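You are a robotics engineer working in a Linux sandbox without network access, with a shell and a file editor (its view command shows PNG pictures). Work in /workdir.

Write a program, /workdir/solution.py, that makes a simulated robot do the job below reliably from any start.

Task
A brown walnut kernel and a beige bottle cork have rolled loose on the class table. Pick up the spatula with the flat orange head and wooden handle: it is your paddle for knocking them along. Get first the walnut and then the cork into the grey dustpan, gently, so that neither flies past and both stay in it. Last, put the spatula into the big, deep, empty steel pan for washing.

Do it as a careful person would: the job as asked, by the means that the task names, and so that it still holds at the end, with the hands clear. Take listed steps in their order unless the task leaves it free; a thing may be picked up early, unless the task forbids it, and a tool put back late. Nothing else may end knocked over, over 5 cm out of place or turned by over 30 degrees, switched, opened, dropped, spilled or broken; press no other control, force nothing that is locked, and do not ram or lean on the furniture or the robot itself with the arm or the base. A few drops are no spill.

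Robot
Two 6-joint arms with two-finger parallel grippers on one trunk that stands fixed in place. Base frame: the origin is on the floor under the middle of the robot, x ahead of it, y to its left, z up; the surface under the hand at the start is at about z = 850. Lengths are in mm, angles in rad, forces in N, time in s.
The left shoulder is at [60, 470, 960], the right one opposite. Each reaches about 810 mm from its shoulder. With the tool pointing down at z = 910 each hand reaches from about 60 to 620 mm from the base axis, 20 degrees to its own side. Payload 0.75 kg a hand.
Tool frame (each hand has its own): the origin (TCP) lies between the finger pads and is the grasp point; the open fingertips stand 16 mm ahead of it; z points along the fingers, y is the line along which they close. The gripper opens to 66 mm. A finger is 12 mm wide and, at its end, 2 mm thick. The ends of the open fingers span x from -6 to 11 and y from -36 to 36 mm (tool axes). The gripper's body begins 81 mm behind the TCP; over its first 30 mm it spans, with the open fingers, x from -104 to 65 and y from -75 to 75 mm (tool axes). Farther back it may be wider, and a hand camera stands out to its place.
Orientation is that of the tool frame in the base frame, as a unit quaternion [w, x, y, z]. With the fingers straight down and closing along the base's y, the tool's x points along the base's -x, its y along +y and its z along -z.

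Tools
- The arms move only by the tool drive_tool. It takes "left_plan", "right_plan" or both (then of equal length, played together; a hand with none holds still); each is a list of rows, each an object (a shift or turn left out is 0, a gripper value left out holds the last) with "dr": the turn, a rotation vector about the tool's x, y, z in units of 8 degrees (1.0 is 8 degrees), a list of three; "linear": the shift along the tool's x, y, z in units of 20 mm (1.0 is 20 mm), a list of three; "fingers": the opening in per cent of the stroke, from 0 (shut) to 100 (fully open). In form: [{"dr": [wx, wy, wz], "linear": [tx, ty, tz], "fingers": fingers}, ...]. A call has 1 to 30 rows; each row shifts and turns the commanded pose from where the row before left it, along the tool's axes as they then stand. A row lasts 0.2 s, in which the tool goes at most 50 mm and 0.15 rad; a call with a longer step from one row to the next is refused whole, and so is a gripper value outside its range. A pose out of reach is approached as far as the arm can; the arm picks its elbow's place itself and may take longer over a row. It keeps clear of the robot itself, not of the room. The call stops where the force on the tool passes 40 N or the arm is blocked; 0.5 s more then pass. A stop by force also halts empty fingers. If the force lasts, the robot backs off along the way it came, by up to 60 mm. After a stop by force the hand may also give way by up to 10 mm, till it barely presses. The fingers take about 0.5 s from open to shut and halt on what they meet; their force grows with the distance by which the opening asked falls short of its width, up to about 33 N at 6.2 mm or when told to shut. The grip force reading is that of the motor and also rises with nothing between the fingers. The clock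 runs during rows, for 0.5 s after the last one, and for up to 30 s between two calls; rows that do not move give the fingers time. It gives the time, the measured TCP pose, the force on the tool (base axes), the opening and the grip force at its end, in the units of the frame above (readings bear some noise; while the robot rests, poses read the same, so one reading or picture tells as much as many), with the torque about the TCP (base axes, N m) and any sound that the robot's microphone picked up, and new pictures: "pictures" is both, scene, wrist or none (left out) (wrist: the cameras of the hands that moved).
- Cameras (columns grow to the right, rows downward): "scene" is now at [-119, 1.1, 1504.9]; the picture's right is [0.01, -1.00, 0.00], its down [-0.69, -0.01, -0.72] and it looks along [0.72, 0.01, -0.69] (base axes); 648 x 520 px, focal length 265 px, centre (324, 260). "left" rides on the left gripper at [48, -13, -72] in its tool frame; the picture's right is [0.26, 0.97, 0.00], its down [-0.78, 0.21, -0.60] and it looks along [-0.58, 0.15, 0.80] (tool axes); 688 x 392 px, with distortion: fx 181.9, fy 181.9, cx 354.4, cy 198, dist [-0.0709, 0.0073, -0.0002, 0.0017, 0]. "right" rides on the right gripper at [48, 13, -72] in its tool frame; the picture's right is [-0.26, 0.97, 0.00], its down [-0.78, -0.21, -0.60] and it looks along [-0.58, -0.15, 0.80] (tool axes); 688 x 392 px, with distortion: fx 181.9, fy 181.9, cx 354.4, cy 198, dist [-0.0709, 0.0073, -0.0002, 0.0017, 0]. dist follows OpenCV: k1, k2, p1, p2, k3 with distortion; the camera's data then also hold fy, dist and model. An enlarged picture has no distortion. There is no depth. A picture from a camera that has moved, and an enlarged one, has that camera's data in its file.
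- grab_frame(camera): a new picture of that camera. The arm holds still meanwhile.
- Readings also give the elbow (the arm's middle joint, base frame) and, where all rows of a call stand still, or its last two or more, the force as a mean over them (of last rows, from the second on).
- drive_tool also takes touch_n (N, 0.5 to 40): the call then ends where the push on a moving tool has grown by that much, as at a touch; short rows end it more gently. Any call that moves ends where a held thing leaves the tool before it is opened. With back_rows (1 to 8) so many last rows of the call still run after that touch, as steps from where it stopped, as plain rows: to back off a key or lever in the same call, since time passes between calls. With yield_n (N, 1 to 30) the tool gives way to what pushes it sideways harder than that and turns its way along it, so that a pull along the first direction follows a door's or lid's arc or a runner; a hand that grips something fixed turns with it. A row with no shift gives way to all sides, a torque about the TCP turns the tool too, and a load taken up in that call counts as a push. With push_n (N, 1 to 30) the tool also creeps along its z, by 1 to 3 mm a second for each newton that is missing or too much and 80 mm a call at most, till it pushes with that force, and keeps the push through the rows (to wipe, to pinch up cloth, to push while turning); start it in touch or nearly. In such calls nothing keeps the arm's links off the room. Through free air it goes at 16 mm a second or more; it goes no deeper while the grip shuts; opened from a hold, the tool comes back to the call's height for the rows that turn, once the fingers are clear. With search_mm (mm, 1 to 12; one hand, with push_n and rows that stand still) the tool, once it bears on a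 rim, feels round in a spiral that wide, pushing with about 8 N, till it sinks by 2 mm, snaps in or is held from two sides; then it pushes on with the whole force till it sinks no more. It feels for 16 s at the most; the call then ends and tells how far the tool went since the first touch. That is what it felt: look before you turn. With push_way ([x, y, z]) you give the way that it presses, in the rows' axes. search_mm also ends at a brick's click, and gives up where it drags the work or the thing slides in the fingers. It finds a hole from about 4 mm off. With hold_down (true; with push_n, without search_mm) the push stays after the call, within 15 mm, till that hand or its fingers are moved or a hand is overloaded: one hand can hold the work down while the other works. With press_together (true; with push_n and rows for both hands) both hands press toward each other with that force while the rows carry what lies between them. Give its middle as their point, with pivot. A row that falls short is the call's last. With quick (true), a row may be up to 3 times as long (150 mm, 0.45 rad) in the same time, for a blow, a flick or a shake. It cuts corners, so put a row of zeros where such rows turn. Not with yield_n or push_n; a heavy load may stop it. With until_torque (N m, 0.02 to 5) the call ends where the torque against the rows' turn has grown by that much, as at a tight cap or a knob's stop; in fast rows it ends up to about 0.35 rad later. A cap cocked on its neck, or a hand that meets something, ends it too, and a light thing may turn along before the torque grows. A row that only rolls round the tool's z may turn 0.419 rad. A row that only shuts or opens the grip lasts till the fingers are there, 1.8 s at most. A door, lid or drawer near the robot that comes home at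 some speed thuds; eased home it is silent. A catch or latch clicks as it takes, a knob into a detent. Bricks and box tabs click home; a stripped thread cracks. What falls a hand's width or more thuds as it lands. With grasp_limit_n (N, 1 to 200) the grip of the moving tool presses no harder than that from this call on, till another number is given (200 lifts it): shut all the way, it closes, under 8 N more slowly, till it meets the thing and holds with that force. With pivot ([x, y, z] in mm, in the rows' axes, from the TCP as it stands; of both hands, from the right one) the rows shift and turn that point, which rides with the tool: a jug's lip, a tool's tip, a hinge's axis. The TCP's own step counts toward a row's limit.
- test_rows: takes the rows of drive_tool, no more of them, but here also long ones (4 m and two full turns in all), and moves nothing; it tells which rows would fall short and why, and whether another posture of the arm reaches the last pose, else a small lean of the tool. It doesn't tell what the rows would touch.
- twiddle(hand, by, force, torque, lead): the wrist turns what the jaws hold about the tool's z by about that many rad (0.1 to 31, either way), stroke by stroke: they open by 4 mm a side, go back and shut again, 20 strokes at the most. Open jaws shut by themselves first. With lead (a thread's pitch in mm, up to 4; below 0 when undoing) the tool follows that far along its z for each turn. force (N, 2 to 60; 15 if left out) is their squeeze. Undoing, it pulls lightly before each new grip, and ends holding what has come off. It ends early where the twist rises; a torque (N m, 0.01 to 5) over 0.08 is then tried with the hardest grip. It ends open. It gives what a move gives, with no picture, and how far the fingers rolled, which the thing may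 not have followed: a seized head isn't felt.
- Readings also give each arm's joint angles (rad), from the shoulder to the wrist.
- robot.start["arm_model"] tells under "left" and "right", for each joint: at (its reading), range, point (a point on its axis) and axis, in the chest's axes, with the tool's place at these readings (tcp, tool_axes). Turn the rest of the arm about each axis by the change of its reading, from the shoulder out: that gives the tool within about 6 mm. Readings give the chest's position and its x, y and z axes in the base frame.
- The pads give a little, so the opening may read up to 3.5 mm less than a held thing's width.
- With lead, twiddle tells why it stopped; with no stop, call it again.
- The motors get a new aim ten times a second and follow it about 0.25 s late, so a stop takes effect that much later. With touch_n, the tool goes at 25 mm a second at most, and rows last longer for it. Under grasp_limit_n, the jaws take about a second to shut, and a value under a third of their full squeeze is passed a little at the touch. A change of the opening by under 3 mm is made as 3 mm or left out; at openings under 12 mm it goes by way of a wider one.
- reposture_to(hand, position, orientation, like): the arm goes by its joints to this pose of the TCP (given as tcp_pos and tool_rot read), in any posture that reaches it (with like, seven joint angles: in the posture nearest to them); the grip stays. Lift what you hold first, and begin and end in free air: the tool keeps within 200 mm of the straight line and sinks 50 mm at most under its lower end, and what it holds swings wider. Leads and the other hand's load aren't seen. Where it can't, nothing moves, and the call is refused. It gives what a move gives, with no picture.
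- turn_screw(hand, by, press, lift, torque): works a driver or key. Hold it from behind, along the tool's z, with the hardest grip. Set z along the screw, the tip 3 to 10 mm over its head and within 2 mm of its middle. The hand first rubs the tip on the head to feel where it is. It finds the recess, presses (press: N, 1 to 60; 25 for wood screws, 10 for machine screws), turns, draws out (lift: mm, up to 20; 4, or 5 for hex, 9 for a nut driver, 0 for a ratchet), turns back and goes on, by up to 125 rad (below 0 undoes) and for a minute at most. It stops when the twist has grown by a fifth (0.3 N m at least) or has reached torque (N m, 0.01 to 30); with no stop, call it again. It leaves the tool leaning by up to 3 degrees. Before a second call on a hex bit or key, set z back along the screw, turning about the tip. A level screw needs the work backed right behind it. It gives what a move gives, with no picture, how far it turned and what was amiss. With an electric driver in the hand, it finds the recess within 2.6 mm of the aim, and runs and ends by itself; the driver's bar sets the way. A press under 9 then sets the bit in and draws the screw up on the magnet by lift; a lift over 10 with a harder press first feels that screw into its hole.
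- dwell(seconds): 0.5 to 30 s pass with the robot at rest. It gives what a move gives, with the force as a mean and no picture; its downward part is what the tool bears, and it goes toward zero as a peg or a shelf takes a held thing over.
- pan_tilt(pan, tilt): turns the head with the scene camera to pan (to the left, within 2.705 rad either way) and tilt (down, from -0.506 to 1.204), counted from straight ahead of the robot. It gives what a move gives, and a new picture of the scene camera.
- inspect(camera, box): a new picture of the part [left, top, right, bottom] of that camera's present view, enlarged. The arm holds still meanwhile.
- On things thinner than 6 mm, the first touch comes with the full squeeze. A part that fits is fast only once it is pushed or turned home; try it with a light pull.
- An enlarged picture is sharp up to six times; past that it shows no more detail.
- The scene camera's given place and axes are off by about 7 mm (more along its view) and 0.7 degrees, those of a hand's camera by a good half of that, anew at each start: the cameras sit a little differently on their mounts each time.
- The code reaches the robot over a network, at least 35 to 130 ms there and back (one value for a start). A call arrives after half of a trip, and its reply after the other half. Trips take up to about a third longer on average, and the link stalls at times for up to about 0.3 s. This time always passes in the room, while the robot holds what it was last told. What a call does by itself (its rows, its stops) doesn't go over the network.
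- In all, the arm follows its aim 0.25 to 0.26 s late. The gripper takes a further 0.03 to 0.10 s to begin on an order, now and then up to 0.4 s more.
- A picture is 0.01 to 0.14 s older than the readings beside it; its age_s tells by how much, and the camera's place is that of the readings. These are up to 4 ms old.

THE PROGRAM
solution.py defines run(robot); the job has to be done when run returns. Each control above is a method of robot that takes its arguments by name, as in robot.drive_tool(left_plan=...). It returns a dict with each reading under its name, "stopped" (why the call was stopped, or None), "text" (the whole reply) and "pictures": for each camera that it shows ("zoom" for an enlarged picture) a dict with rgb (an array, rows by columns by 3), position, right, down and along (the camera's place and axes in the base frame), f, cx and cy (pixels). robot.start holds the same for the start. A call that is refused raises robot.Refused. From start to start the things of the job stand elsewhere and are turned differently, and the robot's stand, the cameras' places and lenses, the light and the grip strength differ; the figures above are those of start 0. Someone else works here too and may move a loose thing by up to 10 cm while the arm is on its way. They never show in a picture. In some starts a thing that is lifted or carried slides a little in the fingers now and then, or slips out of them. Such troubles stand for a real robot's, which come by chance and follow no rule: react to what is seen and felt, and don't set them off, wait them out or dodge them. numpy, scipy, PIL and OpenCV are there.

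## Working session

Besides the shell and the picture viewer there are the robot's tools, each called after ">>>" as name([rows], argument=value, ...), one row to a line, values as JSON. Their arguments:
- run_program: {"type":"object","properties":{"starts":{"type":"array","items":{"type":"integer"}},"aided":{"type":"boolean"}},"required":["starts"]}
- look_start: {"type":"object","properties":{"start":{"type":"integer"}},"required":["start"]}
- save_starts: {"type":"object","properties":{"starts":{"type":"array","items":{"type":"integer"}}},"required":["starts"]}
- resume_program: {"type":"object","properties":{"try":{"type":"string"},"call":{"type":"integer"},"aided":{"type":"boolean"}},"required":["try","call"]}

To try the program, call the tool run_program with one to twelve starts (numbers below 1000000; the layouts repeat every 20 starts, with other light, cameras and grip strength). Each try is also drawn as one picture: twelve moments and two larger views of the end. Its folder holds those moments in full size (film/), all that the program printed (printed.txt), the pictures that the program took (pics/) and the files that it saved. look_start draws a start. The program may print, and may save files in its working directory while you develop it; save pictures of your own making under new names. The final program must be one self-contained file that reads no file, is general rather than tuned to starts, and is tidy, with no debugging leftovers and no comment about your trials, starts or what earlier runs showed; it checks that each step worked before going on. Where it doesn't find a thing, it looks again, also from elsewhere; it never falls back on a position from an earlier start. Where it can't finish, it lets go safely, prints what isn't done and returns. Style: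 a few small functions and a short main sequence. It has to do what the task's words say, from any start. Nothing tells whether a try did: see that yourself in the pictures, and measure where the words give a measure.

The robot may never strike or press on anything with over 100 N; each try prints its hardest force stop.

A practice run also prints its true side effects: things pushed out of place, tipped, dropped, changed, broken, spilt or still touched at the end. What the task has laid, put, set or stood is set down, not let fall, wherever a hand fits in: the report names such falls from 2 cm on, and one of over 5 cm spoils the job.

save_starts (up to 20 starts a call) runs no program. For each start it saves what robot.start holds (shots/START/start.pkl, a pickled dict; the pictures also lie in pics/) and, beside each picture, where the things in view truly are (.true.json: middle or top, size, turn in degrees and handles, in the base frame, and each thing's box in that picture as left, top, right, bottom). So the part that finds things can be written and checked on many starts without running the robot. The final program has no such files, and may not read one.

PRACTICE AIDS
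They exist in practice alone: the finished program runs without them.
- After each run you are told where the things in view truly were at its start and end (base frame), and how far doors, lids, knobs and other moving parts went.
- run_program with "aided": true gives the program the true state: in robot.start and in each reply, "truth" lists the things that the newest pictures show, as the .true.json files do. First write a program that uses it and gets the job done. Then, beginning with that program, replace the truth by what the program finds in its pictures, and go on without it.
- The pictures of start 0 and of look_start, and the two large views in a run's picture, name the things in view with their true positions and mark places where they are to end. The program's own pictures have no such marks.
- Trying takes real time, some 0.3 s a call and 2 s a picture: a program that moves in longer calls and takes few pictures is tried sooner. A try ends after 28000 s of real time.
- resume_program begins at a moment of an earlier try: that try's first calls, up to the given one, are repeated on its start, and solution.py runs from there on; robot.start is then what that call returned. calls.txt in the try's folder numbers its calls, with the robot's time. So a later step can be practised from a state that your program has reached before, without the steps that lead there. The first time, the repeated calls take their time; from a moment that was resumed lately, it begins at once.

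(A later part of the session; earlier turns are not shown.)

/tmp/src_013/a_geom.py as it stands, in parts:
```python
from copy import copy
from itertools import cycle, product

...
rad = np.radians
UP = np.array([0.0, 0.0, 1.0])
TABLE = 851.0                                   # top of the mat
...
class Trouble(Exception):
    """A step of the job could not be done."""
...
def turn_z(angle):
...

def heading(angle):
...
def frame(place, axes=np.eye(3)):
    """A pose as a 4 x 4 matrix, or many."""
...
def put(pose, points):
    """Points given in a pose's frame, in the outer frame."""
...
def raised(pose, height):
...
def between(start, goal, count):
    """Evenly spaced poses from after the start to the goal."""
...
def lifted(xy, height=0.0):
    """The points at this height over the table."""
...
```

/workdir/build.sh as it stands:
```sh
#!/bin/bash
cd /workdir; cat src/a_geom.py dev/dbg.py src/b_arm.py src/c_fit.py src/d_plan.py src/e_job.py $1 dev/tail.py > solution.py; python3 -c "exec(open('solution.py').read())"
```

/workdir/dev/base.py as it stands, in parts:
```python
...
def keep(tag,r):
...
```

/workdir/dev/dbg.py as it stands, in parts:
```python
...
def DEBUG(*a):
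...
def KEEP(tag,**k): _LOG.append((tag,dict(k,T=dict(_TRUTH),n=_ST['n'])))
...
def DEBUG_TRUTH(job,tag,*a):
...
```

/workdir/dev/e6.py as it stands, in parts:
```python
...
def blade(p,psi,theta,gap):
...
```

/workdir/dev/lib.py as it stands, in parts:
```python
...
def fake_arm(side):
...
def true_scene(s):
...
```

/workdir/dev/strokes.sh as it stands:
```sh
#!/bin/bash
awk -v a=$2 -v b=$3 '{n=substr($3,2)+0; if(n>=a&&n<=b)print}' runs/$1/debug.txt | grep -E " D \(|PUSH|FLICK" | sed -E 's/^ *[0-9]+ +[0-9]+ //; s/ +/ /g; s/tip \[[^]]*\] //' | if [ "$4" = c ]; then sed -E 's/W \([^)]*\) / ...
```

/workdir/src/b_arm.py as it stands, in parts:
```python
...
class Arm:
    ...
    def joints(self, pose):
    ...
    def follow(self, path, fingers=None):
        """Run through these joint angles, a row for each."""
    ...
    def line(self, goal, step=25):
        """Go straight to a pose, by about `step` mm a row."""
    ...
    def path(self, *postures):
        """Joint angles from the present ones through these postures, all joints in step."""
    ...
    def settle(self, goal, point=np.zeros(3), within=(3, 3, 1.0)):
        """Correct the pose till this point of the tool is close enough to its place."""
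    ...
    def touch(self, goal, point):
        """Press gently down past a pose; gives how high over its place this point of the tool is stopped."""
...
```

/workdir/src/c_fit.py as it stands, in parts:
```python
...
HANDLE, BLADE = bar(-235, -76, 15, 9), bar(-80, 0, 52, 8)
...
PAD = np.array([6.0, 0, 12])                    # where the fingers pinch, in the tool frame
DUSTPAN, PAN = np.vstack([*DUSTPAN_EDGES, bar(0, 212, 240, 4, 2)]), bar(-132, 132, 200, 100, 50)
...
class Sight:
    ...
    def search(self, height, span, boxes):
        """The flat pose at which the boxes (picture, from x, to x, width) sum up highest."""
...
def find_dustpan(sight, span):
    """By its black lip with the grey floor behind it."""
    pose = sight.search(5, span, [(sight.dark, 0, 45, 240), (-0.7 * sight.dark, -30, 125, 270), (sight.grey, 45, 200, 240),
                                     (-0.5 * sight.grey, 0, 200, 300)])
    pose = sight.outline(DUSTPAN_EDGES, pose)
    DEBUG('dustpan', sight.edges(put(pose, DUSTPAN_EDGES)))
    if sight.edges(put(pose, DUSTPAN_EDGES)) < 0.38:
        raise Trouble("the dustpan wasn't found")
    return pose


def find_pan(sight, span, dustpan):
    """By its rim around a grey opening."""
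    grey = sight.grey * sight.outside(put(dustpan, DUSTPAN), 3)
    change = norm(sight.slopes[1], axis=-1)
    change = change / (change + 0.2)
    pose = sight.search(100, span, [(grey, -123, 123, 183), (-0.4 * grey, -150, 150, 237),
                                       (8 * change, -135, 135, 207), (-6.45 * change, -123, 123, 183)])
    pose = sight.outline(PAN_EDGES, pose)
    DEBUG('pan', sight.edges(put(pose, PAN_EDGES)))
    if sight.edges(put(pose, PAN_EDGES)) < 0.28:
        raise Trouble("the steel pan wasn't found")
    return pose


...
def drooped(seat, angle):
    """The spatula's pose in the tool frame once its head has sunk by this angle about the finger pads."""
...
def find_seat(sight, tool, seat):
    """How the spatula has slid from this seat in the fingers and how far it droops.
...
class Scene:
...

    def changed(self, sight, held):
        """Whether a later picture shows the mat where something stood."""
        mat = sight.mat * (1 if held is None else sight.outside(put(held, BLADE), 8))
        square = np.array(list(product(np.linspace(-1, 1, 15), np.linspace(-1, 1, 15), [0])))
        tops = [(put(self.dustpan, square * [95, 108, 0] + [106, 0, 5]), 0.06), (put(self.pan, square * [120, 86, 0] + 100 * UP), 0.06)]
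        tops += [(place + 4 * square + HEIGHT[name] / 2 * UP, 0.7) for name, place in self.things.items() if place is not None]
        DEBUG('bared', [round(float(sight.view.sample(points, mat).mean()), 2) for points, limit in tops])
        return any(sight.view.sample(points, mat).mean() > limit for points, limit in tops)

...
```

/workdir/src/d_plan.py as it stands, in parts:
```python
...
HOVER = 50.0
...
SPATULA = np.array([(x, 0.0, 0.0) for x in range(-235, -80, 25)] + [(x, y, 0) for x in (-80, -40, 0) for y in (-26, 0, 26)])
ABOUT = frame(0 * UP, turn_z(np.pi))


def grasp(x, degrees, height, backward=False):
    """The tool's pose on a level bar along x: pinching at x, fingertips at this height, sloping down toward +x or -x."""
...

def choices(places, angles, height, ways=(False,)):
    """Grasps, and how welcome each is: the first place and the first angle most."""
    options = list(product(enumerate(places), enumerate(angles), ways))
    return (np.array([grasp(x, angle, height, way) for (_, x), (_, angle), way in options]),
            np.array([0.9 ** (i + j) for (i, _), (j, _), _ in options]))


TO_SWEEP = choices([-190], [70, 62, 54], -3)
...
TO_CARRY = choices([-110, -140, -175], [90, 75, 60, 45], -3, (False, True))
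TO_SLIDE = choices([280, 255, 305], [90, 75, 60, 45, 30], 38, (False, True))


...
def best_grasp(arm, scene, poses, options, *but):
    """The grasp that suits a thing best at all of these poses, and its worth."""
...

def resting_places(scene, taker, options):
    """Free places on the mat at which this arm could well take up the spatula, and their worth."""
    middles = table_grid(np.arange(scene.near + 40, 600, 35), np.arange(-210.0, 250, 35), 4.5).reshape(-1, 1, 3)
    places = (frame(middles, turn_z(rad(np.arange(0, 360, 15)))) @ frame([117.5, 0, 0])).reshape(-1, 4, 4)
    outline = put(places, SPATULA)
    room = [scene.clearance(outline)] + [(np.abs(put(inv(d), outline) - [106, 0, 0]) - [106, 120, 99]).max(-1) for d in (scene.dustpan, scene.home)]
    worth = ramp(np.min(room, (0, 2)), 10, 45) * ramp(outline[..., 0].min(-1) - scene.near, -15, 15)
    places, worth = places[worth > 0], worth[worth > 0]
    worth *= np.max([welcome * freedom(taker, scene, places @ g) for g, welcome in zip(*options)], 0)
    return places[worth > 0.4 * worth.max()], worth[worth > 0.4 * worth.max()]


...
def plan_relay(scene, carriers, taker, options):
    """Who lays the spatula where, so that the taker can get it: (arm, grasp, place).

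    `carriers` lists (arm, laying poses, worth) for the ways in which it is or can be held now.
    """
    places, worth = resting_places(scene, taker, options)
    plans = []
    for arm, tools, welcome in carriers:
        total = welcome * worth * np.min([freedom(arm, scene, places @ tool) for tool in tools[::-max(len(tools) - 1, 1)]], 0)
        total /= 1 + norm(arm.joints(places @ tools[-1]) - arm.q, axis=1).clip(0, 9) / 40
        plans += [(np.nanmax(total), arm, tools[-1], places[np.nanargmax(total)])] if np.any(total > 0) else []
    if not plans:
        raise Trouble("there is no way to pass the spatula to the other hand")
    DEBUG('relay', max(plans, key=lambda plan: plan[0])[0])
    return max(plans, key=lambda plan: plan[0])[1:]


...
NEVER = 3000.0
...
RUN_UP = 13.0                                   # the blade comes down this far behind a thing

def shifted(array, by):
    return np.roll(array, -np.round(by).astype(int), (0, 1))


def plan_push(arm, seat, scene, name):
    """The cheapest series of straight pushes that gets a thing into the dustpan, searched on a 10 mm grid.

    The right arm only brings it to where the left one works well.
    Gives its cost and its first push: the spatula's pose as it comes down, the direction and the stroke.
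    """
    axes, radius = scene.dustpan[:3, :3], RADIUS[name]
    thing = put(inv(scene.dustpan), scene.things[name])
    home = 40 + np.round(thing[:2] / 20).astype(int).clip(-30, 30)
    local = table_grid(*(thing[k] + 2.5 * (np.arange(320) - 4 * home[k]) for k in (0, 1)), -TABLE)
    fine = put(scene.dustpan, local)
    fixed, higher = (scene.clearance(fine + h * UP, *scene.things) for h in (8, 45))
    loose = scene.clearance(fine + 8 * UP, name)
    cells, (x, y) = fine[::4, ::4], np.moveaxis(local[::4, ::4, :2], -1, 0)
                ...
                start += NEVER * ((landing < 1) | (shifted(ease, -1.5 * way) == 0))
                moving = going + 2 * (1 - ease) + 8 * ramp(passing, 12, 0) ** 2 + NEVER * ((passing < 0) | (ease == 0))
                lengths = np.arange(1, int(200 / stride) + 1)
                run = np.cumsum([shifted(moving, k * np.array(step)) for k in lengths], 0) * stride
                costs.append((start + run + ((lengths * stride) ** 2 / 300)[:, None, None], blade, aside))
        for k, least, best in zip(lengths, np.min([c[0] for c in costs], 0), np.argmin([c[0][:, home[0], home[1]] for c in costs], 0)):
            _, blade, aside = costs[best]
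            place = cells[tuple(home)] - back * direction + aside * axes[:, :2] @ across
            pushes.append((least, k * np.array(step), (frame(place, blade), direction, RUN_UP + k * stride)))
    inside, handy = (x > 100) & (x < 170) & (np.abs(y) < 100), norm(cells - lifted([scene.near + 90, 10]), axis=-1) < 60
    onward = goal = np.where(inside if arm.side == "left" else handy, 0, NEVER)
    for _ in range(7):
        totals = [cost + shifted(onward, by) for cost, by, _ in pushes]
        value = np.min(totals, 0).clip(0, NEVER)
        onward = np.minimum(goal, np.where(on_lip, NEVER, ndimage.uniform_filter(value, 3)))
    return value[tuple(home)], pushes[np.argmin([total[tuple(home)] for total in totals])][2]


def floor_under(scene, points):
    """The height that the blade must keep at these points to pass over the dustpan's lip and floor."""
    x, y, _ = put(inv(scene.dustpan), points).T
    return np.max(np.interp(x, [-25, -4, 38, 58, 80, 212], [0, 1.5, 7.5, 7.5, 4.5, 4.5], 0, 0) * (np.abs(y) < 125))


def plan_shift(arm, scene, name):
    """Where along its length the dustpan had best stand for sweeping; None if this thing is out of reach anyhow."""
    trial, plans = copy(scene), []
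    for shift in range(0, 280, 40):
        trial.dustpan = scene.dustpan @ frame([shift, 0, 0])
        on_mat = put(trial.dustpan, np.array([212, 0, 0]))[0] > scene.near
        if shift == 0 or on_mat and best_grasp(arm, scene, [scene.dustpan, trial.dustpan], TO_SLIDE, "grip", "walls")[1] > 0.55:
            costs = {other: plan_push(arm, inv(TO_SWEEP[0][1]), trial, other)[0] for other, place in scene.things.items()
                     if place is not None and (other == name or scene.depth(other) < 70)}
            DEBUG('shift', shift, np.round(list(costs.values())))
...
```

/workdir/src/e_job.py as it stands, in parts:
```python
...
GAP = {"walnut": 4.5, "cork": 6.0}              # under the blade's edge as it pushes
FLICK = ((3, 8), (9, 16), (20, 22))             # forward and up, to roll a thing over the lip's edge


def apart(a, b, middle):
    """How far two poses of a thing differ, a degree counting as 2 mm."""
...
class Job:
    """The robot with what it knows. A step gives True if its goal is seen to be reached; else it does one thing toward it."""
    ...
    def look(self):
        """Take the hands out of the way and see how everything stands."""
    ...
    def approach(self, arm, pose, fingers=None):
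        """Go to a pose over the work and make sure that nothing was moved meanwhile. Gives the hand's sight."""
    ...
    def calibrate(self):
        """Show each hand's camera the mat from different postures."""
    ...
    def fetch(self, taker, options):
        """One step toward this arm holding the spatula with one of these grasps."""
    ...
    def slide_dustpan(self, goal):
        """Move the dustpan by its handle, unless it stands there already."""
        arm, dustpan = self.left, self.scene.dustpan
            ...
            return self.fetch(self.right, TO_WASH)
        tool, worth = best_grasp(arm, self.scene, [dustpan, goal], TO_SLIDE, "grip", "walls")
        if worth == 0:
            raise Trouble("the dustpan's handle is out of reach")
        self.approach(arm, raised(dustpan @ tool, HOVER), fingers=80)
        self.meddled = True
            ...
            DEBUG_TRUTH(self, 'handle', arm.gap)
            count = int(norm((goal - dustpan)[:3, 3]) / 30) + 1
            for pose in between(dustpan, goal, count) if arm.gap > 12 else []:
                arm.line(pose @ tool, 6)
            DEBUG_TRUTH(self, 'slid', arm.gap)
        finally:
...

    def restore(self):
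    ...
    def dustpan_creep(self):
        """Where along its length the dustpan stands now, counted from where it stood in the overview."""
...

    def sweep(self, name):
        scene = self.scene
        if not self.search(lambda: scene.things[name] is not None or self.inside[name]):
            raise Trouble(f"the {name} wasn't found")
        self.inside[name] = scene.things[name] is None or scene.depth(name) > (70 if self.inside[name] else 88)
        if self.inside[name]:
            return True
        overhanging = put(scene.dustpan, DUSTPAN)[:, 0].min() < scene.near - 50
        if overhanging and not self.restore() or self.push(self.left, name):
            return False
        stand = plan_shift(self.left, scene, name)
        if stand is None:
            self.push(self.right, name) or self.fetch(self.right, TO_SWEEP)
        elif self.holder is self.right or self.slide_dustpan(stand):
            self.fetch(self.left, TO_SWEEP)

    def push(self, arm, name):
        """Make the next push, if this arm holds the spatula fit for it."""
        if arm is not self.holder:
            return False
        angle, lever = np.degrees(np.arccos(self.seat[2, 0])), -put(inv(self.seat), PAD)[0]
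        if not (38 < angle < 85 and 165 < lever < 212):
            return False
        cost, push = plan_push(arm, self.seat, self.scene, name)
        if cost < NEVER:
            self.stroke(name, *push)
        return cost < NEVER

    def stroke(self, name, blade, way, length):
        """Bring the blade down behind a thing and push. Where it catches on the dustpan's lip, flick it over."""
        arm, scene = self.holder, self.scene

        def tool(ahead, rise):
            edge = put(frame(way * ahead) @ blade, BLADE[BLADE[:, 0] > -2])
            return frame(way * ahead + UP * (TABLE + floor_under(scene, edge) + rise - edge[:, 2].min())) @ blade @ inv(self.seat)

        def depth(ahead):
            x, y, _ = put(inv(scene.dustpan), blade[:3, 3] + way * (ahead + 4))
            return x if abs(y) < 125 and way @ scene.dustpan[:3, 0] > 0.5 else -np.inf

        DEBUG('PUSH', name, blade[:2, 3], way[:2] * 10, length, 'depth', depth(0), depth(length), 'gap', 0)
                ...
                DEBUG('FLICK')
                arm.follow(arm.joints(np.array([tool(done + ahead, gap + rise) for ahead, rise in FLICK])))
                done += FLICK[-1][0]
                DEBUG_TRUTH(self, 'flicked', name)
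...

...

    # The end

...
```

>>> resume_program(try="runs/014_start163", call=86, aided=true)

```text
start 163: the program ran to its end; ended at 161 s after 3 calls; force stops 0; side effects: dough spatula is still touched; picture: runs/017_start163/film.png
truly, at the start (base frame, mm): dough spatula middle [302.0, -183.0, 856.0], turned -96.0 degrees; walnut kernel middle [339.0, 77.0, 856.0], turned 165.0 degrees; dustpan middle [588.0, 190.0, 883.0], turned 180.0 degrees; bottle cork middle [456.0, 5.0, 865.0], turned 75.0 degrees; deep steel pan middle [522.0, -263.0, 901.0], turned -157.0 degrees; baking mat middle [550.0, -47.0, 851.0], its own corners [[300.0, 298.0, 851.0], [300.0, -392.0, 851.0], [800.0, -392.0, 851.0], [800.0, 297.0, 851.0]], 100% lying open
truly, at the end (base frame, mm): dough spatula middle [440.0, 130.0, 988.0], turned 35.0 degrees; walnut kernel middle [435.0, 140.0, 859.0], turned 116.0 degrees; dustpan middle [594.0, 193.0, 883.0], turned -179.0 degrees; bottle cork middle [456.0, 5.0, 865.0], turned 75.0 degrees; deep steel pan middle [522.0, -263.0, 901.0], turned -157.0 degrees; lidded tub lid middle [570.0, -800.0, 916.0], turned -180.0 degrees; baking mat middle [550.0, -47.0, 851.0], its own corners [[300.0, 297.0, 851.0], [300.0, -392.0, 851.0], [800.0, -392.0, 851.0], [800.0, 297.0, 851.0]], 100% lying open; baking mat middle [555.0, -755.0, 851.0], its own corners [[305.0, -415.0, 851.0], [305.0, -1095.0, 851.0], [805.0, -1095.0, 851.0], [805.0, -415.0, 851.0]], 100% lying open; lidded tub middle [570.0, -800.0, 884.0], turned -180.0 degrees
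start at 0.0 up 0.0 W  C (456 5 14 y75 t0) D (593 192 32 y-179 t0)
(38, 12) at 38.6 up 11.9 W (435 140 8 y116 t159) C (456 5 14 y75 t0) D (594 193 32 y-179 t0)
```

>>> resume_program(try="runs/014_start163", call=115, aided=true)

```text
start 163: the program ran to its end; ended at 199 s after 3 calls; force stops 0; side effects: dough spatula is still touched; picture: runs/018_start163/film.png
truly, at the start (base frame, mm): dough spatula middle [302.0, -183.0, 856.0], turned -96.0 degrees; walnut kernel middle [339.0, 77.0, 856.0], turned 165.0 degrees; dustpan middle [588.0, 190.0, 883.0], turned 180.0 degrees; bottle cork middle [456.0, 5.0, 865.0], turned 75.0 degrees; deep steel pan middle [522.0, -263.0, 901.0], turned -157.0 degrees; baking mat middle [550.0, -47.0, 851.0], its own corners [[300.0, 298.0, 851.0], [300.0, -392.0, 851.0], [800.0, -392.0, 851.0], [800.0, 297.0, 851.0]], 100% lying open
truly, at the end (base frame, mm): dough spatula middle [445.0, 135.0, 986.0], turned 171.0 degrees; walnut kernel middle [439.0, 135.0, 859.0], turned 106.0 degrees; dustpan middle [599.0, 195.0, 883.0], turned -178.0 degrees; bottle cork middle [456.0, 5.0, 865.0], turned 75.0 degrees; deep steel pan middle [522.0, -263.0, 901.0], turned -157.0 degrees; lidded tub lid middle [570.0, -800.0, 916.0], turned -180.0 degrees; baking mat middle [550.0, -47.0, 851.0], its own corners [[300.0, 297.0, 851.0], [300.0, -392.0, 851.0], [800.0, -392.0, 851.0], [800.0, 297.0, 851.0]], 100% lying open; baking mat middle [555.0, -755.0, 851.0], its own corners [[305.0, -415.0, 851.0], [305.0, -1095.0, 851.0], [805.0, -1095.0, 851.0], [805.0, -415.0, 851.0]], 100% lying open; lidded tub middle [570.0, -800.0, 884.0], turned -180.0 degrees
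start at 0.0 up 0.0 W  C (456 5 14 y75 t0) D (596 193 32 y-178 t0)
(38, 12) at 40.3 up 12.1 W (439 135 8 y106 t159) C (456 5 14 y75 t0) D (599 195 32 y-178 t0)
```

>>> resume_program(try="runs/014_start163", call=145, aided=true)

```text
start 163: the program ran to its end; ended at 239 s after 3 calls; force stops 0; side effects: dough spatula is still touched; picture: runs/019_start163/film.png
truly, at the start (base frame, mm): dough spatula middle [302.0, -183.0, 856.0], turned -96.0 degrees; walnut kernel middle [339.0, 77.0, 856.0], turned 165.0 degrees; dustpan middle [588.0, 190.0, 883.0], turned 180.0 degrees; bottle cork middle [456.0, 5.0, 865.0], turned 75.0 degrees; deep steel pan middle [522.0, -263.0, 901.0], turned -157.0 degrees; baking mat middle [550.0, -47.0, 851.0], its own corners [[300.0, 298.0, 851.0], [300.0, -392.0, 851.0], [800.0, -392.0, 851.0], [800.0, 297.0, 851.0]], 100% lying open
truly, at the end (base frame, mm): dough spatula middle [467.0, 129.0, 989.0], turned 1.0 degrees; walnut kernel middle [416.0, 130.0, 854.0], turned 92.0 degrees; dustpan middle [597.0, 194.0, 883.0], turned -178.0 degrees; bottle cork middle [456.0, 5.0, 865.0], turned 75.0 degrees; deep steel pan middle [522.0, -263.0, 901.0], turned -157.0 degrees; lidded tub lid middle [570.0, -800.0, 916.0], turned -180.0 degrees; baking mat middle [550.0, -47.0, 851.0], its own corners [[300.0, 297.0, 851.0], [300.0, -392.0, 851.0], [800.0, -392.0, 851.0], [800.0, 297.0, 851.0]], 100% lying open; baking mat middle [555.0, -755.0, 851.0], its own corners [[305.0, -415.0, 851.0], [305.0, -1095.0, 851.0], [805.0, -1095.0, 851.0], [805.0, -415.0, 851.0]], 100% lying open; lidded tub middle [570.0, -800.0, 884.0], turned -180.0 degrees
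start at 0.0 up 0.0 W (416 130 3 y92 t18) C (456 5 14 y75 t0) D (597 194 32 y-178 t0)
(38, 12) at 39.2 up 10.9 W (416 130 3 y92 t18) C (456 5 14 y75 t0) D (597 194 32 y-178 t0)
```

```bash
cd /workdir; for r in 014_start175 014_start168 014_start163; do echo $r; grep -B3 -A1 "FLICK" runs/$r/debug.txt | grep -E " D \(" | sed -E 's/^ *[0-9]+ +[0-9]+ //; s/ +/ /g; s/tip \[[^]]*\] //; s/cerr \[[^]]*\] //' | tail -8; done
```

```text
014_start175
#169 d64 walnut low 11.0 true 14 W (495 166 9 y-127 t16) C (578 17 14 y-60 t0) D (605 241 32 y176 t0)
#171 d78 walnut low 9.2 true 12 W (511 159 9 y-122 t15) C (578 17 14 y-60 t0) D (606 241 32 y177 t0)
#173 d92 walnut low 8.2 true 11 W (526 155 9 y-120 t17) C (578 17 14 y-60 t0) D (609 243 32 y179 t0)
#175 flicked walnut low 27.7 true 31 W (527 156 9 y-120 t17) C (578 17 14 y-60 t0) D (610 244 32 y179 t0)
#307 down cork low 4.7 true 6 W (532 152 11 y-122 t17) C (398 190 15 y-7 t0) D (612 247 33 y-179 t1)
#312 d-30 cork low 4.1 true 6 W (532 152 11 y-122 t17) C (427 192 15 y-7 t0) D (612 247 33 y-179 t1)
#314 d-24 cork low 4.0 true 6 W (536 152 11 y-121 t17) C (432 191 15 y-8 t1) D (615 248 33 y-178 t1)
#316 flicked cork low 27.1 true 29 W (538 152 11 y-121 t17) C (452 188 14 y-74 t87) D (616 248 33 y-178 t0)
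014_start168
#314 d-30 cork low 7.4 true 8 W (526 265 10 y-145 t169) C (637 285 15 y22 t0) D (448 346 32 y0 t0)
#316 d-24 cork low 7.0 true 8 W (525 265 10 y-145 t169) C (632 285 16 y23 t1) D (448 346 32 y0 t0)
#318 d-18 cork low 8.6 true 9 W (520 265 10 y-146 t169) C (626 284 16 y28 t6) D (444 347 32 y-1 t0)
#320 flicked cork low 32.5 true 33 W (518 265 10 y-147 t169) C (615 290 19 y46 t36) D (442 348 32 y-2 t0)
014_start163
#170 d-24 walnut low 6.5 true 6 W (422 129 5 y81 t19) C (456 5 14 y75 t0) D (601 196 32 y-176 t0)
#172 d-18 walnut low 5.6 true 5 W (424 130 5 y90 t22) C (456 5 14 y75 t0) D (601 196 32 y-176 t0)
#174 d-12 walnut low 6.6 true 6 W (430 128 5 y91 t24) C (456 5 14 y75 t0) D (606 198 32 y-175 t0)
#176 flicked walnut low 29.0 true 29 W (434 130 5 y86 t19) C (456 5 14 y75 t0) D (606 198 32 y-175 t0)
#329 d-24 cork low 10.1 true 6 W (538 140 9 y90 t18) C (432 101 14 y87 t0) D (608 201 32 y-175 t0)
#331 d-18 cork low 9.5 true 6 W (540 139 9 y91 t18) C (436 99 14 y88 t1) D (610 202 32 y-174 t0)
#333 d-12 cork low 11.2 true 7 W (547 139 9 y93 t18) C (445 98 15 y77 t5) D (615 204 32 y-172 t0)
#335 flicked cork low 33.1 true 29 W (549 139 9 y93 t18) C (458 99 19 y76 t41) D (616 204 32 y-171 t0)
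```

>>> resume_program(try="runs/014_start163", call=333, aided=true)

```text
start 163: the program ran to its end; ended at 539 s after 3 calls; force stops 0; side effects: dough spatula is still touched; picture: runs/020_start163/film.png
truly, at the start (base frame, mm): dough spatula middle [302.0, -183.0, 856.0], turned -96.0 degrees; walnut kernel middle [339.0, 77.0, 856.0], turned 165.0 degrees; dustpan middle [588.0, 190.0, 883.0], turned 180.0 degrees; bottle cork middle [456.0, 5.0, 865.0], turned 75.0 degrees; deep steel pan middle [522.0, -263.0, 901.0], turned -157.0 degrees; baking mat middle [550.0, -47.0, 851.0], its own corners [[300.0, 298.0, 851.0], [300.0, -392.0, 851.0], [800.0, -392.0, 851.0], [800.0, 297.0, 851.0]], 100% lying open
truly, at the end (base frame, mm): dough spatula middle [455.0, 110.0, 1003.0], turned -174.0 degrees; walnut kernel middle [416.0, 130.0, 854.0], turned 92.0 degrees; dustpan middle [597.0, 194.0, 883.0], turned -178.0 degrees; bottle cork middle [407.0, 102.0, 865.0], turned 92.0 degrees; deep steel pan middle [522.0, -263.0, 901.0], turned -157.0 degrees; baking mat middle [550.0, -48.0, 851.0], its own corners [[301.0, 294.0, 851.0], [300.0, -391.0, 851.0], [800.0, -392.0, 851.0], [799.0, 297.0, 851.0]], 100% lying open; lidded tub lid middle [570.0, -800.0, 916.0], turned -180.0 degrees; baking mat middle [555.0, -755.0, 851.0], its own corners [[305.0, -415.0, 851.0], [305.0, -1095.0, 851.0], [805.0, -1095.0, 851.0], [805.0, -415.0, 851.0]], 100% lying open; lidded tub middle [570.0, -800.0, 884.0], turned -180.0 degrees
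start at 0.0 up 0.0 W (416 130 3 y92 t18) C (405 101 14 y92 t1) D (597 194 32 y-178 t0)
(38, 12) at 38.5 up 7.7 W (416 130 3 y92 t18) C (407 102 14 y92 t0) D (597 194 32 y-178 t0)
```

>>> resume_program(try="runs/014_start175", call=314, aided=true)

```text
start 175: the program ran to its end; ended at 520 s after 3 calls; force stops 0; side effects: dustpan was pushed out of place; dough spatula is still touched; picture: runs/021_start175/film.png
truly, at the start (base frame, mm): dough spatula middle [483.0, -144.0, 856.0], turned -157.0 degrees; walnut kernel middle [447.0, 25.0, 855.0], turned 140.0 degrees; dustpan middle [574.0, 252.0, 883.0], turned 174.0 degrees; bottle cork middle [578.0, 17.0, 865.0], turned -60.0 degrees; deep steel pan middle [647.0, -416.0, 901.0], turned 83.0 degrees; baking mat middle [600.0, 3.0, 851.0], its own corners [[350.0, 348.0, 851.0], [350.0, -342.0, 851.0], [850.0, -342.0, 851.0], [850.0, 348.0, 851.0]], 100% lying open
truly, at the end (base frame, mm): dough spatula middle [448.0, 189.0, 988.0], turned -157.0 degrees; walnut kernel middle [557.0, 154.0, 860.0], turned -119.0 degrees; dustpan middle [631.0, 253.0, 883.0], turned -176.0 degrees; bottle cork middle [462.0, 190.0, 870.0], turned -11.0 degrees; deep steel pan middle [647.0, -416.0, 901.0], turned 83.0 degrees; lidded tub lid middle [620.0, -750.0, 916.0], turned -180.0 degrees; baking mat middle [605.0, -705.0, 851.0], its own corners [[355.0, -365.0, 851.0], [355.0, -1045.0, 851.0], [855.0, -1045.0, 851.0], [855.0, -365.0, 851.0]], 100% lying open; lidded tub middle [620.0, -750.0, 884.0], turned -180.0 degrees; baking mat middle [602.0, -5.0, 851.0], its own corners [[353.0, 329.0, 851.0], [357.0, -340.0, 851.0], [849.0, -343.0, 851.0], [844.0, 342.0,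 851.0]], 100% lying open
start at 0.0 up 0.0 W (536 152 11 y-121 t17) C (433 191 15 y-8 t1) D (615 248 33 y-178 t1)
(38, 12) at 37.2 up 13.2 W (556 154 9 y-119 t17) C (462 190 19 y-11 t40) D (631 253 32 y-176 t0)
```

```bash
cd /workdir && python3 - <<'E'
def sub(f,a,b):
    s=open(f).read(); assert s.count(a)==1,(f,a,s.count(a)); open(f,'w').write(s.replace(a,b))
B,C,D,E='src/b_arm.py','src/c_fit.py','src/d_plan.py','src/e_job.py'
sub(D,'''def choices(places, angles, height, ways=(False,)):
    """Grasps, and how welcome each is: the first place and the first angle most."""
    options = list(product(enumerate(places), enumerate(angles), ways))
    return (np.array([grasp(x, angle, height, way) for (_, x), (_, angle), way in options]),
            np.array([0.9 ** (i + j) for (i, _), (j, _), _ in options]))
''','''def choices(places, angles, height, ways=(False,), asides=(0,)):
    """Grasps, and how welcome each is: the first place and the first angle most."""
    options = list(product(enumerate(places), enumerate(angles), ways, asides))
    return (np.array([frame([0, y, 0]) @ grasp(x, angle, height, way) for (_, x), (_, angle), way, y in options]),
            np.array([0.9 ** (i + j) for (i, _), (j, _), _, _ in options]))
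''')
sub(D,'''TO_SLIDE = choices([280, 255, 305], [90, 75, 60, 45, 30], 38, (False, True))
''','''BY_HANDLE = choices([280, 255, 305], [90, 75, 60, 45, 30], 38, (False, True))
BY_WALL = choices([180, 140], [90, 75, 60, 45], 26, (False, True), (-120, 120))
''')
sub(D,'[scene.dustpan, trial.dustpan], TO_SLIDE,','[scene.dustpan, trial.dustpan], BY_HANDLE,')
sub(D,'''def resting_places(''','''def plan_slide(arm, scene, goal):
    """How to take hold of the dustpan and how far toward the goal that leads: (grasp, least opening when held, stop)."""
    for (options, width), stop in product(((BY_HANDLE, 12), (BY_WALL, 0)), between(scene.dustpan, goal, 3)[::-1]):
        tool, worth = best_grasp(arm, scene, [scene.dustpan, stop], options, "grip", "walls")
        if worth > 0:
            return tool, width, stop
    raise Trouble("the dustpan is out of reach")


def resting_places(''')
sub(E,'''        """Move the dustpan by its handle, unless it stands there already."""''','''        """Slide the dustpan toward this place, unless it stands there already."""''')
sub(E,'''        tool, worth = best_grasp(arm, self.scene, [dustpan, goal], TO_SLIDE, "grip", "walls")
        if worth == 0:
            raise Trouble("the dustpan's handle is out of reach")
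''','''        tool, width, stop = plan_slide(arm, self.scene, goal)
''')
sub(E,'''            count = int(norm((goal - dustpan)[:3, 3]) / 30) + 1
            for pose in between(dustpan, goal, count) if arm.gap > 12 else []:
                arm.line(pose @ tool, 6)
''','''            if arm.gap < width:
                raise Trouble("the dustpan's handle was missed")
            for pose in between(dustpan, stop, int(norm((stop - dustpan)[:3, 3]) / 30) + 1):
                arm.line(pose @ tool, 6)
''')
sub(E,'''FLICK = ((3, 8), (9, 16), (20, 22))             # forward and up, to roll a thing over the lip's edge
''','''FLICK = {"walnut": ((6, 6), (15, 12), (27, 15), (38, 12)),      # forward and up, to roll a thing over the lip's edge
         "cork": ((3, 8), (9, 16), (20, 22))}
''')
sub(E,'in FLICK])))\n                done += FLICK[-1][0]','in FLICK[name]])))\n                done += FLICK[name][-1][0]')
sub(E,'''        overhanging = put(scene.dustpan, DUSTPAN)[:, 0].min() < scene.near - 50
        if overhanging and not self.restore() or self.push(self.left, name):
''','''        if (scene.astray() and not self.restore()) or self.push(self.left, name):
''')
sub(C,'''    def changed(self''','''    def astray(self):
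        """Whether the dustpan has got too near the table's edge, or far out of line with its proper place."""
        drift = inv(self.home) @ self.dustpan
        return put(self.dustpan, DUSTPAN)[:, 0].min() < self.near - 50 or abs(drift[1, 3]) > 70 or drift[0, 0] < np.cos(rad(25))

    def changed(self''')
E
cat > dev/e9.py <<'E'

def run(robot):
    global BY_HANDLE
    job=Job(robot); job.look(); job.calibrate(); job.look()
    H=job.scene.home; M=frame([130,0,0])
    goal=H@M@frame([60,-20,0],turn_z(rad(-30)))@inv(M)
    job.slide_dustpan(goal); job.look()
    BY_HANDLE=(BY_HANDLE[0],0*BY_HANDLE[1])
    for _ in range(3):
        DEBUG('astray',job.scene.astray(),apart(job.scene.dustpan,job.scene.home,np.array([170,0,0])))
        if job.restore(): break
        job.look()
E
./build.sh dev/e9.py; python3 - <<'E'
import sys; sys.path.insert(0,'/workdir/dev')
from lib import *
arm=fake_arm('left'); sc=true_scene(7); sc.home=sc.dustpan
sc.dustpan=frame(lifted(np.array([747,244.])+171.5*heading(rad(135))[:2]),turn_z(rad(-45)))
t,w,stop=plan_slide(arm,sc,sc.home); print(t.round(2),w,stop[:2,3],sc.home[:2,3],sc.astray())
E
```

```text
[[  -0.7    0.     0.7  175.8]
 [   0.     1.     0.  -120. ]
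 [  -0.7    0.    -0.7   45.1]
 [   0.     0.     0.     1. ]] 0 [283.2 313.9] [283.2 313.9] True
```

>>> run_program(starts=[47,55,45,43], aided=true)

```text
start 47: the program ran to its end; ended at 132 s after 56 calls; force stops 0; side effects: none; picture: runs/022_start47/film.png
truly, at the start (base frame, mm): dough spatula middle [329.0, -95.0, 856.0], turned -53.0 degrees; walnut kernel middle [453.0, 108.0, 856.0], turned 132.0 degrees; dustpan middle [453.0, 289.0, 883.0], turned 172.0 degrees; bottle cork middle [606.0, 75.0, 865.0], turned 85.0 degrees; deep steel pan middle [588.0, -302.0, 901.0], turned 124.0 degrees; baking mat middle [550.0, 53.0, 851.0], its own corners [[300.0, 398.0, 851.0], [300.0, -292.0, 851.0], [800.0, -292.0, 851.0], [800.0, 398.0, 851.0]], 100% lying open
truly, at the end (base frame, mm): dough spatula middle [329.0, -95.0, 856.0], turned -53.0 degrees; walnut kernel middle [449.0, 104.0, 855.0], turned 138.0 degrees; dustpan middle [454.0, 289.0, 883.0], turned 172.0 degrees; bottle cork middle [606.0, 75.0, 865.0], turned 85.0 degrees; deep steel pan middle [588.0, -302.0, 901.0], turned 124.0 degrees; lidded tub lid middle [570.0, -700.0, 916.0], turned -180.0 degrees; lidded tub middle [570.0, -700.0, 884.0], turned -180.0 degrees; baking mat middle [554.0, -655.0, 851.0], its own corners [[304.0, -317.0, 851.0], [305.0, -995.0, 851.0], [805.0, -995.0, 851.0], [803.0, -315.0, 851.0]], 100% lying open; lidded tub lid middle [580.0, 780.0, 916.0], turned -177.0 degrees; lidded tub middle [580.0, 780.0, 884.0], turned -177.0 degrees; baking mat middle [565.0, 813.0, 851.0], its own corners [[319.0, 1170.0, 851.0], [312.0, 460.0, 851.0], [812.0, 456.0, 851.0], [819.0, 1165.0, 851.0]], 100% lying open; baking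 spit middle [855.0, 707.0, 882.0], turned -90.0 degrees

start 55: the program ran to its end; ended at 133 s after 60 calls; force stops 0; side effects: none; picture: runs/022_start55/film.png
truly, at the start (base frame, mm): dough spatula middle [483.0, -144.0, 856.0], turned -157.0 degrees; walnut kernel middle [447.0, 25.0, 855.0], turned 140.0 degrees; dustpan middle [574.0, 252.0, 883.0], turned 174.0 degrees; bottle cork middle [578.0, 17.0, 865.0], turned -60.0 degrees; deep steel pan middle [647.0, -416.0, 901.0], turned 83.0 degrees; baking mat middle [600.0, 3.0, 851.0], its own corners [[350.0, 348.0, 851.0], [350.0, -342.0, 851.0], [850.0, -342.0, 851.0], [850.0, 348.0, 851.0]], 100% lying open
truly, at the end (base frame, mm): dough spatula middle [483.0, -143.0, 856.0], turned -157.0 degrees; walnut kernel middle [447.0, 24.0, 855.0], turned 141.0 degrees; dustpan middle [571.0, 250.0, 883.0], turned 174.0 degrees; bottle cork middle [578.0, 17.0, 865.0], turned -60.0 degrees; deep steel pan middle [647.0, -416.0, 901.0], turned 83.0 degrees; lidded tub lid middle [620.0, -750.0, 916.0], turned -180.0 degrees; lidded tub lid middle [630.0, 730.0, 916.0], turned -177.0 degrees; baking mat middle [605.0, -705.0, 851.0], its own corners [[355.0, -365.0, 851.0], [355.0, -1045.0, 851.0], [855.0, -1045.0, 851.0], [855.0, -365.0, 851.0]], 100% lying open; lidded tub middle [620.0, -750.0, 884.0], turned -180.0 degrees; lidded tub middle [630.0, 730.0, 884.0], turned -177.0 degrees; baking mat middle [615.0, 763.0, 851.0], its own corners [[369.0, 1120.0, 851.0], [362.0, 410.0, 851.0], [862.0, 405.0, 851.0], [869.0, 1115.0, 851.0]], 100% lying open

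start 45: the program ran to its end; ended at 133 s after 59 calls; force stops 0; side effects: none; picture: runs/022_start45/film.png
truly, at the start (base frame, mm): dough spatula middle [406.0, -47.0, 856.0], turned 0.0 degrees; walnut kernel middle [417.0, 34.0, 855.0], turned 156.0 degrees; dustpan middle [607.0, 274.0, 883.0], turned -1.0 degrees; bottle cork middle [529.0, 40.0, 865.0], turned 131.0 degrees; deep steel pan middle [648.0, -331.0, 901.0], turned -167.0 degrees; baking mat middle [600.0, 53.0, 851.0], its own corners [[350.0, 398.0, 851.0], [350.0, -292.0, 851.0], [850.0, -292.0, 851.0], [850.0, 398.0, 851.0]], 100% lying open
truly, at the end (base frame, mm): dough spatula middle [407.0, -46.0, 856.0], turned 0.0 degrees; walnut kernel middle [418.0, 34.0, 855.0], turned 160.0 degrees; dustpan middle [606.0, 274.0, 883.0], turned -2.0 degrees; bottle cork middle [529.0, 40.0, 865.0], turned 131.0 degrees; deep steel pan middle [648.0, -331.0, 901.0], turned -167.0 degrees; lidded tub lid middle [620.0, -700.0, 916.0], turned -180.0 degrees; baking mat middle [605.0, -655.0, 851.0], its own corners [[355.0, -315.0, 851.0], [355.0, -995.0, 851.0], [855.0, -995.0, 851.0], [854.0, -315.0, 851.0]], 100% lying open; lidded tub middle [620.0, -700.0, 884.0], turned -180.0 degrees; lidded tub lid middle [630.0, 780.0, 916.0], turned -177.0 degrees; lidded tub middle [630.0, 780.0, 884.0], turned -177.0 degrees; baking mat middle [615.0, 813.0, 851.0], its own corners [[369.0, 1170.0, 851.0], [362.0, 460.0, 851.0], [862.0, 455.0, 851.0], [869.0, 1165.0, 851.0]], 100% lying open

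start 43: the program ran to its end; ended at 135 s after 60 calls; force stops 0; side effects: none; picture: runs/022_start43/film.png
truly, at the start (base frame, mm): dough spatula middle [302.0, -183.0, 856.0], turned -96.0 degrees; walnut kernel middle [339.0, 77.0, 856.0], turned 165.0 degrees; dustpan middle [588.0, 190.0, 883.0], turned 180.0 degrees; bottle cork middle [456.0, 5.0, 865.0], turned 75.0 degrees; deep steel pan middle [522.0, -263.0, 901.0], turned -157.0 degrees; baking mat middle [550.0, -47.0, 851.0], its own corners [[300.0, 298.0, 851.0], [300.0, -392.0, 851.0], [800.0, -392.0, 851.0], [800.0, 297.0, 851.0]], 100% lying open
truly, at the end (base frame, mm): dough spatula middle [302.0, -182.0, 856.0], turned -96.0 degrees; walnut kernel middle [340.0, 77.0, 856.0], turned 165.0 degrees; dustpan middle [589.0, 188.0, 883.0], turned 179.0 degrees; bottle cork middle [456.0, 5.0, 865.0], turned 75.0 degrees; deep steel pan middle [522.0, -263.0, 901.0], turned -157.0 degrees; lidded tub lid middle [580.0, 680.0, 916.0], turned -177.0 degrees; lidded tub middle [580.0, 680.0, 884.0], turned -177.0 degrees; lidded tub lid middle [570.0, -800.0, 916.0], turned -180.0 degrees; baking mat middle [565.0, 713.0, 851.0], its own corners [[319.0, 1070.0, 851.0], [312.0, 360.0, 851.0], [812.0, 356.0, 851.0], [819.0, 1065.0, 851.0]], 100% lying open; baking mat middle [555.0, -755.0, 851.0], its own corners [[305.0, -415.0, 851.0], [305.0, -1095.0, 851.0], [805.0, -1095.0, 851.0], [805.0, -415.0, 851.0]], 100% lying open; lidded tub middle [570.0, -800.0, 884.0], turned -180.0 degrees
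```

```bash
cd /workdir; for r in runs/022_*; do echo $r; grep -E "astray|handle|slid|TROUBLE|STOP" $r/debug.txt | sed -E 's/ +/ /g; s/W \([^)]*\) C \([^)]*\)//' | cut -c1-120; done
```

```text
runs/022_start43
 162 97 #37 handle 21.6  D (587 189 32 y179 t0)
 191 102 #40 slid 21.6  D (642 148 32 y150 t0)
 213 110 #45 astray True 67.21
 234 124 #52 handle 2.5  D (640 146 32 y150 t0)
 249 127 #55 slid 2.5  D (589 188 33 y179 t0)
 265 135 #60 astray False 2.34
runs/022_start45
 156 92 #32 handle 21.6  D (608 274 32 y-1 t0)
 184 97 #35 slid 21.6  D (553 314 34 y-32 t0)
 211 109 #41 astray True 69.14
 233 123 #50 handle 2.4  D (551 313 32 y-32 t0)
 255 127 #54 slid 2.4  D (605 274 32 y-2 t0)
 273 133 #59 astray False 1.68
runs/022_start47
 153 92 #32 handle 21.4  D (453 289 32 y171 t0)
 184 98 #35 slid 21.4  D (500 237 32 y142 t0)
 205 105 #40 astray True 70.01
 230 121 #48 handle 2.5  D (500 236 32 y141 t0)
 246 125 #51 slid 2.5  D (454 289 32 y171 t0)
 262 132 #56 astray False 1.95
runs/022_start55
 161 95 #37 handle 21.5  D (575 250 33 y174 t0)
 189 100 #40 slid 21.5  D (623 205 32 y145 t0)
 210 109 #45 astray True 68.25
 232 122 #52 handle 2.5  D (622 202 32 y144 t0)
 249 125 #55 slid 2.6  D (572 250 32 y174 t0)
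 268 132 #60 astray False 3.02
```

```bash
cd /workdir && python3 - <<'E'
def sub(f,a,b):
    s=open(f).read(); assert s.count(a)==1,(f,a,s.count(a)); open(f,'w').write(s.replace(a,b))
A,B,C,D,E='src/a_geom.py','src/b_arm.py','src/c_fit.py','src/d_plan.py','src/e_job.py'
sub(A,'from copy import copy\n','''"""Sweep the walnut and then the cork into the dustpan with the spatula, then lay the spatula into the steel pan.

The robot looks, does one thing toward the first goal that isn't reached yet, and looks again.
Poses are 4 x 4 matrices in the base frame; lengths are in mm.
"""
from copy import copy
''')
sub(D,'(BY_WALL, 0))','(BY_WALL, 1))')
sub(E,"the dustpan's handle was missed","the fingers missed the dustpan")
sub(D,'ABOUT = frame(0 * UP, turn_z(np.pi))\n','')
sub(D,'''    return places[worth > 0.4 * worth.max()], worth[worth > 0.4 * worth.max()]
''','''    good = worth > 0.4 * worth.max(initial=0)
    return places[good], worth[good]
''')
sub(D,'''        plans += [(np.nanmax(total), arm, tools[-1], places[np.nanargmax(total)])] if np.any(total > 0) else []
''','''        if np.any(total > 0):
            plans.append((np.nanmax(total), arm, tools[-1], places[np.nanargmax(total)]))
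''')
sub(D,'''for tool in tools[::-max(len(tools) - 1, 1)]], 0)''','''for tool in (tools[0], tools[-1])], 0)''')
sub(C,'''[(sight.dark, 0, 45, 240), (-0.7 * sight.dark, -30, 125, 270), (sight.grey, 45, 200, 240),
                                     (-0.5 * sight.grey, 0, 200, 300)])''','''[(sight.dark, 0, 45, 240), (-0.7 * sight.dark, -30, 125, 270),
                                  (sight.grey, 45, 200, 240), (-0.5 * sight.grey, 0, 200, 300)])''')
sub(C,'''                                       (8 * change''','''                                    (8 * change''')
s=open(E).read(); i=s.index('    def sweep('); j=s.index('    # The end')
s=s[:i]+'''    def sweep(self, name):
        scene = self.scene
        if not self.search(lambda: scene.things[name] is not None or self.inside[name]):
            raise Trouble(f"the {name} wasn't found")
        self.inside[name] = scene.things[name] is None or scene.depth(name) > (70 if self.inside[name] else 88)
        if self.inside[name]:
            return True
        if (scene.astray() and not self.restore()) or self.push(self.left, name):
            return False
        stand = plan_shift(self.left, scene, name)
        if stand is None:
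            if not self.push(self.right, name):
                self.fetch(self.right, TO_SWEEP)
        elif self.holder is self.right or self.slide_dustpan(stand):
            self.fetch(self.left, TO_SWEEP)
        return False

    def push(self, arm, name):
        """Make the next push, if this arm holds the spatula fit for it."""
        if arm is not self.holder:
            return False
        angle, lever = np.degrees(np.arccos(self.seat[2, 0])), -put(inv(self.seat), PAD)[0]
        if not (38 < angle < 85 and 165 < lever < 214):
            return False
        cost, stroke = plan_push(arm, self.seat, self.scene, name)
        if cost < NEVER:
            DEBUG('PUSH', name, stroke.blade[:2, 3], stroke.way[:2] * 10, stroke.length, 'depth', stroke.depth(0), stroke.depth(stroke.length), 'gap', 0)
            self.shove(name, stroke, self.set_blade(stroke, GAP[name]))
        return cost < NEVER

    def set_blade(self, stroke, gap):
        """Bring the blade down behind a thing, touch the ground and lift it by this gap. Gives the height to keep."""
        arm = self.holder
        sight = self.approach(arm, stroke.pose(0, HOVER) @ inv(self.seat))
        droop = find_seat(sight, arm.pose(), self.first_seat)[1]
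        if 0 < droop - self.droop < rad(13):    # it has sunk further on the way
            self.seat = drooped(self.level, droop)
        self.meddled, tool, tip = True, stroke.pose(0, 0) @ inv(self.seat), self.seat[:3, 3]
        arm.settle(raised(tool, HOVER), tip, (4, 4, 6))
        arm.line(raised(tool, 25), 12)
        arm.line(raised(tool, 10), 6)
        arm.settle(raised(tool, 10), tip, (3, 3, 5))
        ground = arm.touch(tool, tip)
        DEBUG_TRUTH(self, 'touched', 'x')
        if ground > 13:
            arm.line(raised(tool, HOVER), 15)
            raise Trouble("the blade came down on something")
        arm.settle(raised(tool, ground + gap), tip)
        DEBUG_TRUTH(self, 'down', 'x')
        return ground + gap

    def shove(self, name, stroke, height):
        """Push a thing along. Where it catches on the lip, so that the dustpan begins to move, roll it over the edge."""
        arm, done = self.holder, 0.0

        def tool(ahead, rise=0.0):
            return stroke.pose(done + ahead, height + rise) @ inv(self.seat)

        stood = self.dustpan_creep() if stroke.depth(stroke.length) > AT_LIP else None
        while done < stroke.length:
            done = min(stroke.length, done + stroke.step(done))
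            arm.line(tool(0), 6)
            depth = stroke.depth(done)
            caught = depth > AT_LIP and self.dustpan_creep() - stood > np.interp(depth, [0, 40], [1.9, 7])
            DEBUG_TRUTH(self, 'd%.0f' % max(depth, -999), name) if depth > -36 or done == stroke.length else None
            if caught:
                DEBUG('FLICK')
                arm.follow(arm.joints(np.array([tool(ahead, rise) for ahead, rise in FLICK[name]])))
                done += FLICK[name][-1][0]
                DEBUG_TRUTH(self, 'flicked', name)
                break
        else:
            arm.line(tool(-6, 8), 6)
        arm.line(tool(-6, HOVER), 15)

'''+s[j:]
open(E,'w').write(s)
s=open(D).read(); i=s.index('def floor_under'); j=s.index('def plan_shift'); s=s[:i]+s[j:]
s=s.replace('''

def shifted(array, by):''','''AT_LIP = -36.0                                  # from this depth of the blade on, a thing before it can meet the lip


class Stroke:
    """A straight push of the blade, from the spatula's pose as it comes down."""

    def __init__(self, dustpan, blade, way, length):
        self.dustpan, self.blade, self.way, self.length = dustpan, blade, way, length

    def pose(self, ahead, height):
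        """The spatula's pose so far along, with its edge at this height over the mat or the dustpan's lip and floor."""
        pose = frame(self.way * ahead) @ self.blade
        edge = put(pose, BLADE[BLADE[:, 0] > -2])
        x, y, _ = put(inv(self.dustpan), edge).T
        floor = np.interp(x, [-25, -4, 38, 58, 80, 212], [0, 1.5, 7.5, 7.5, 4.5, 4.5], 0, 0) * (np.abs(y) < 125)
        return raised(pose, TABLE + floor.max() + height - edge[:, 2].min())

    def depth(self, ahead):
        """How far behind the dustpan's edge the blade's face is by then, if it heads into the dustpan at all."""
        x, y, _ = put(inv(self.dustpan), self.blade[:3, 3] + self.way * (ahead + 4))
        return x if abs(y) < 125 and self.way @ self.dustpan[:3, 0] > 0.5 else -np.inf

    def step(self, ahead):
        """How far to go from there at once: least while the thing crosses the lip's edge."""
        depth = self.depth(ahead)
        return np.clip(AT_LIP - depth, 6, 22) if depth < -8 else 14


def shifted(array, by):''')
s=s.replace('''    Gives its cost and its first push: the spatula's pose as it comes down, the direction and the stroke.
''','''    Gives the cost and the first stroke.
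''').replace('(frame(place, blade), direction, RUN_UP + k * stride)))','Stroke(scene.dustpan, frame(place, blade), direction, RUN_UP + k * stride)))')
open(D,'w').write(s)
E
cat > final.sh <<'E'
#!/bin/bash
cd /workdir; cat src/a_geom.py src/b_arm.py src/c_fit.py src/d_plan.py src/e_job.py | grep -vE '^\s*(DEBUG[A-Z_]*|KEEP)\(' > ${1:-solution.py}
python3 -c "exec(open('${1:-solution.py}').read())"; grep -nE "DEBUG|KEEP" ${1:-solution.py}; wc -l ${1:-solution.py}; awk 'length>130' ${1:-solution.py} | wc -l
E
chmod +x final.sh; ./final.sh /tmp/final.py; awk 'length>130{print FILENAME":"FNR": "length}' /tmp/final.py | tr '\n' ' '; python3 -m pyflakes /tmp/final.py 2>&1 | head; sed -n '/^NEVER/,/^class Stroke/p' src/d_plan.py
```

```text
1240 /tmp/final.py
9
/tmp/final.py:442: 131 /tmp/final.py:478: 133 /tmp/final.py:481: 137 /tmp/final.py:520: 134 /tmp/final.py:698: 136 /tmp/final.py:781: 148 /tmp/final.py:881: 138 /tmp/final.py:901: 135 /tmp/final.py:1012: 137 
python3.13: No module named pyflakes
NEVER = 3000.0
STEPS = [step for step in product(range(-2, 3), repeat=2) if np.gcd(*step) == 1]
RUN_UP = 13.0                                   # the blade comes down this far behind a thing
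AT_LIP = -36.0                                  # from this depth of the blade on, a thing before it can meet the lip


class Stroke:
```

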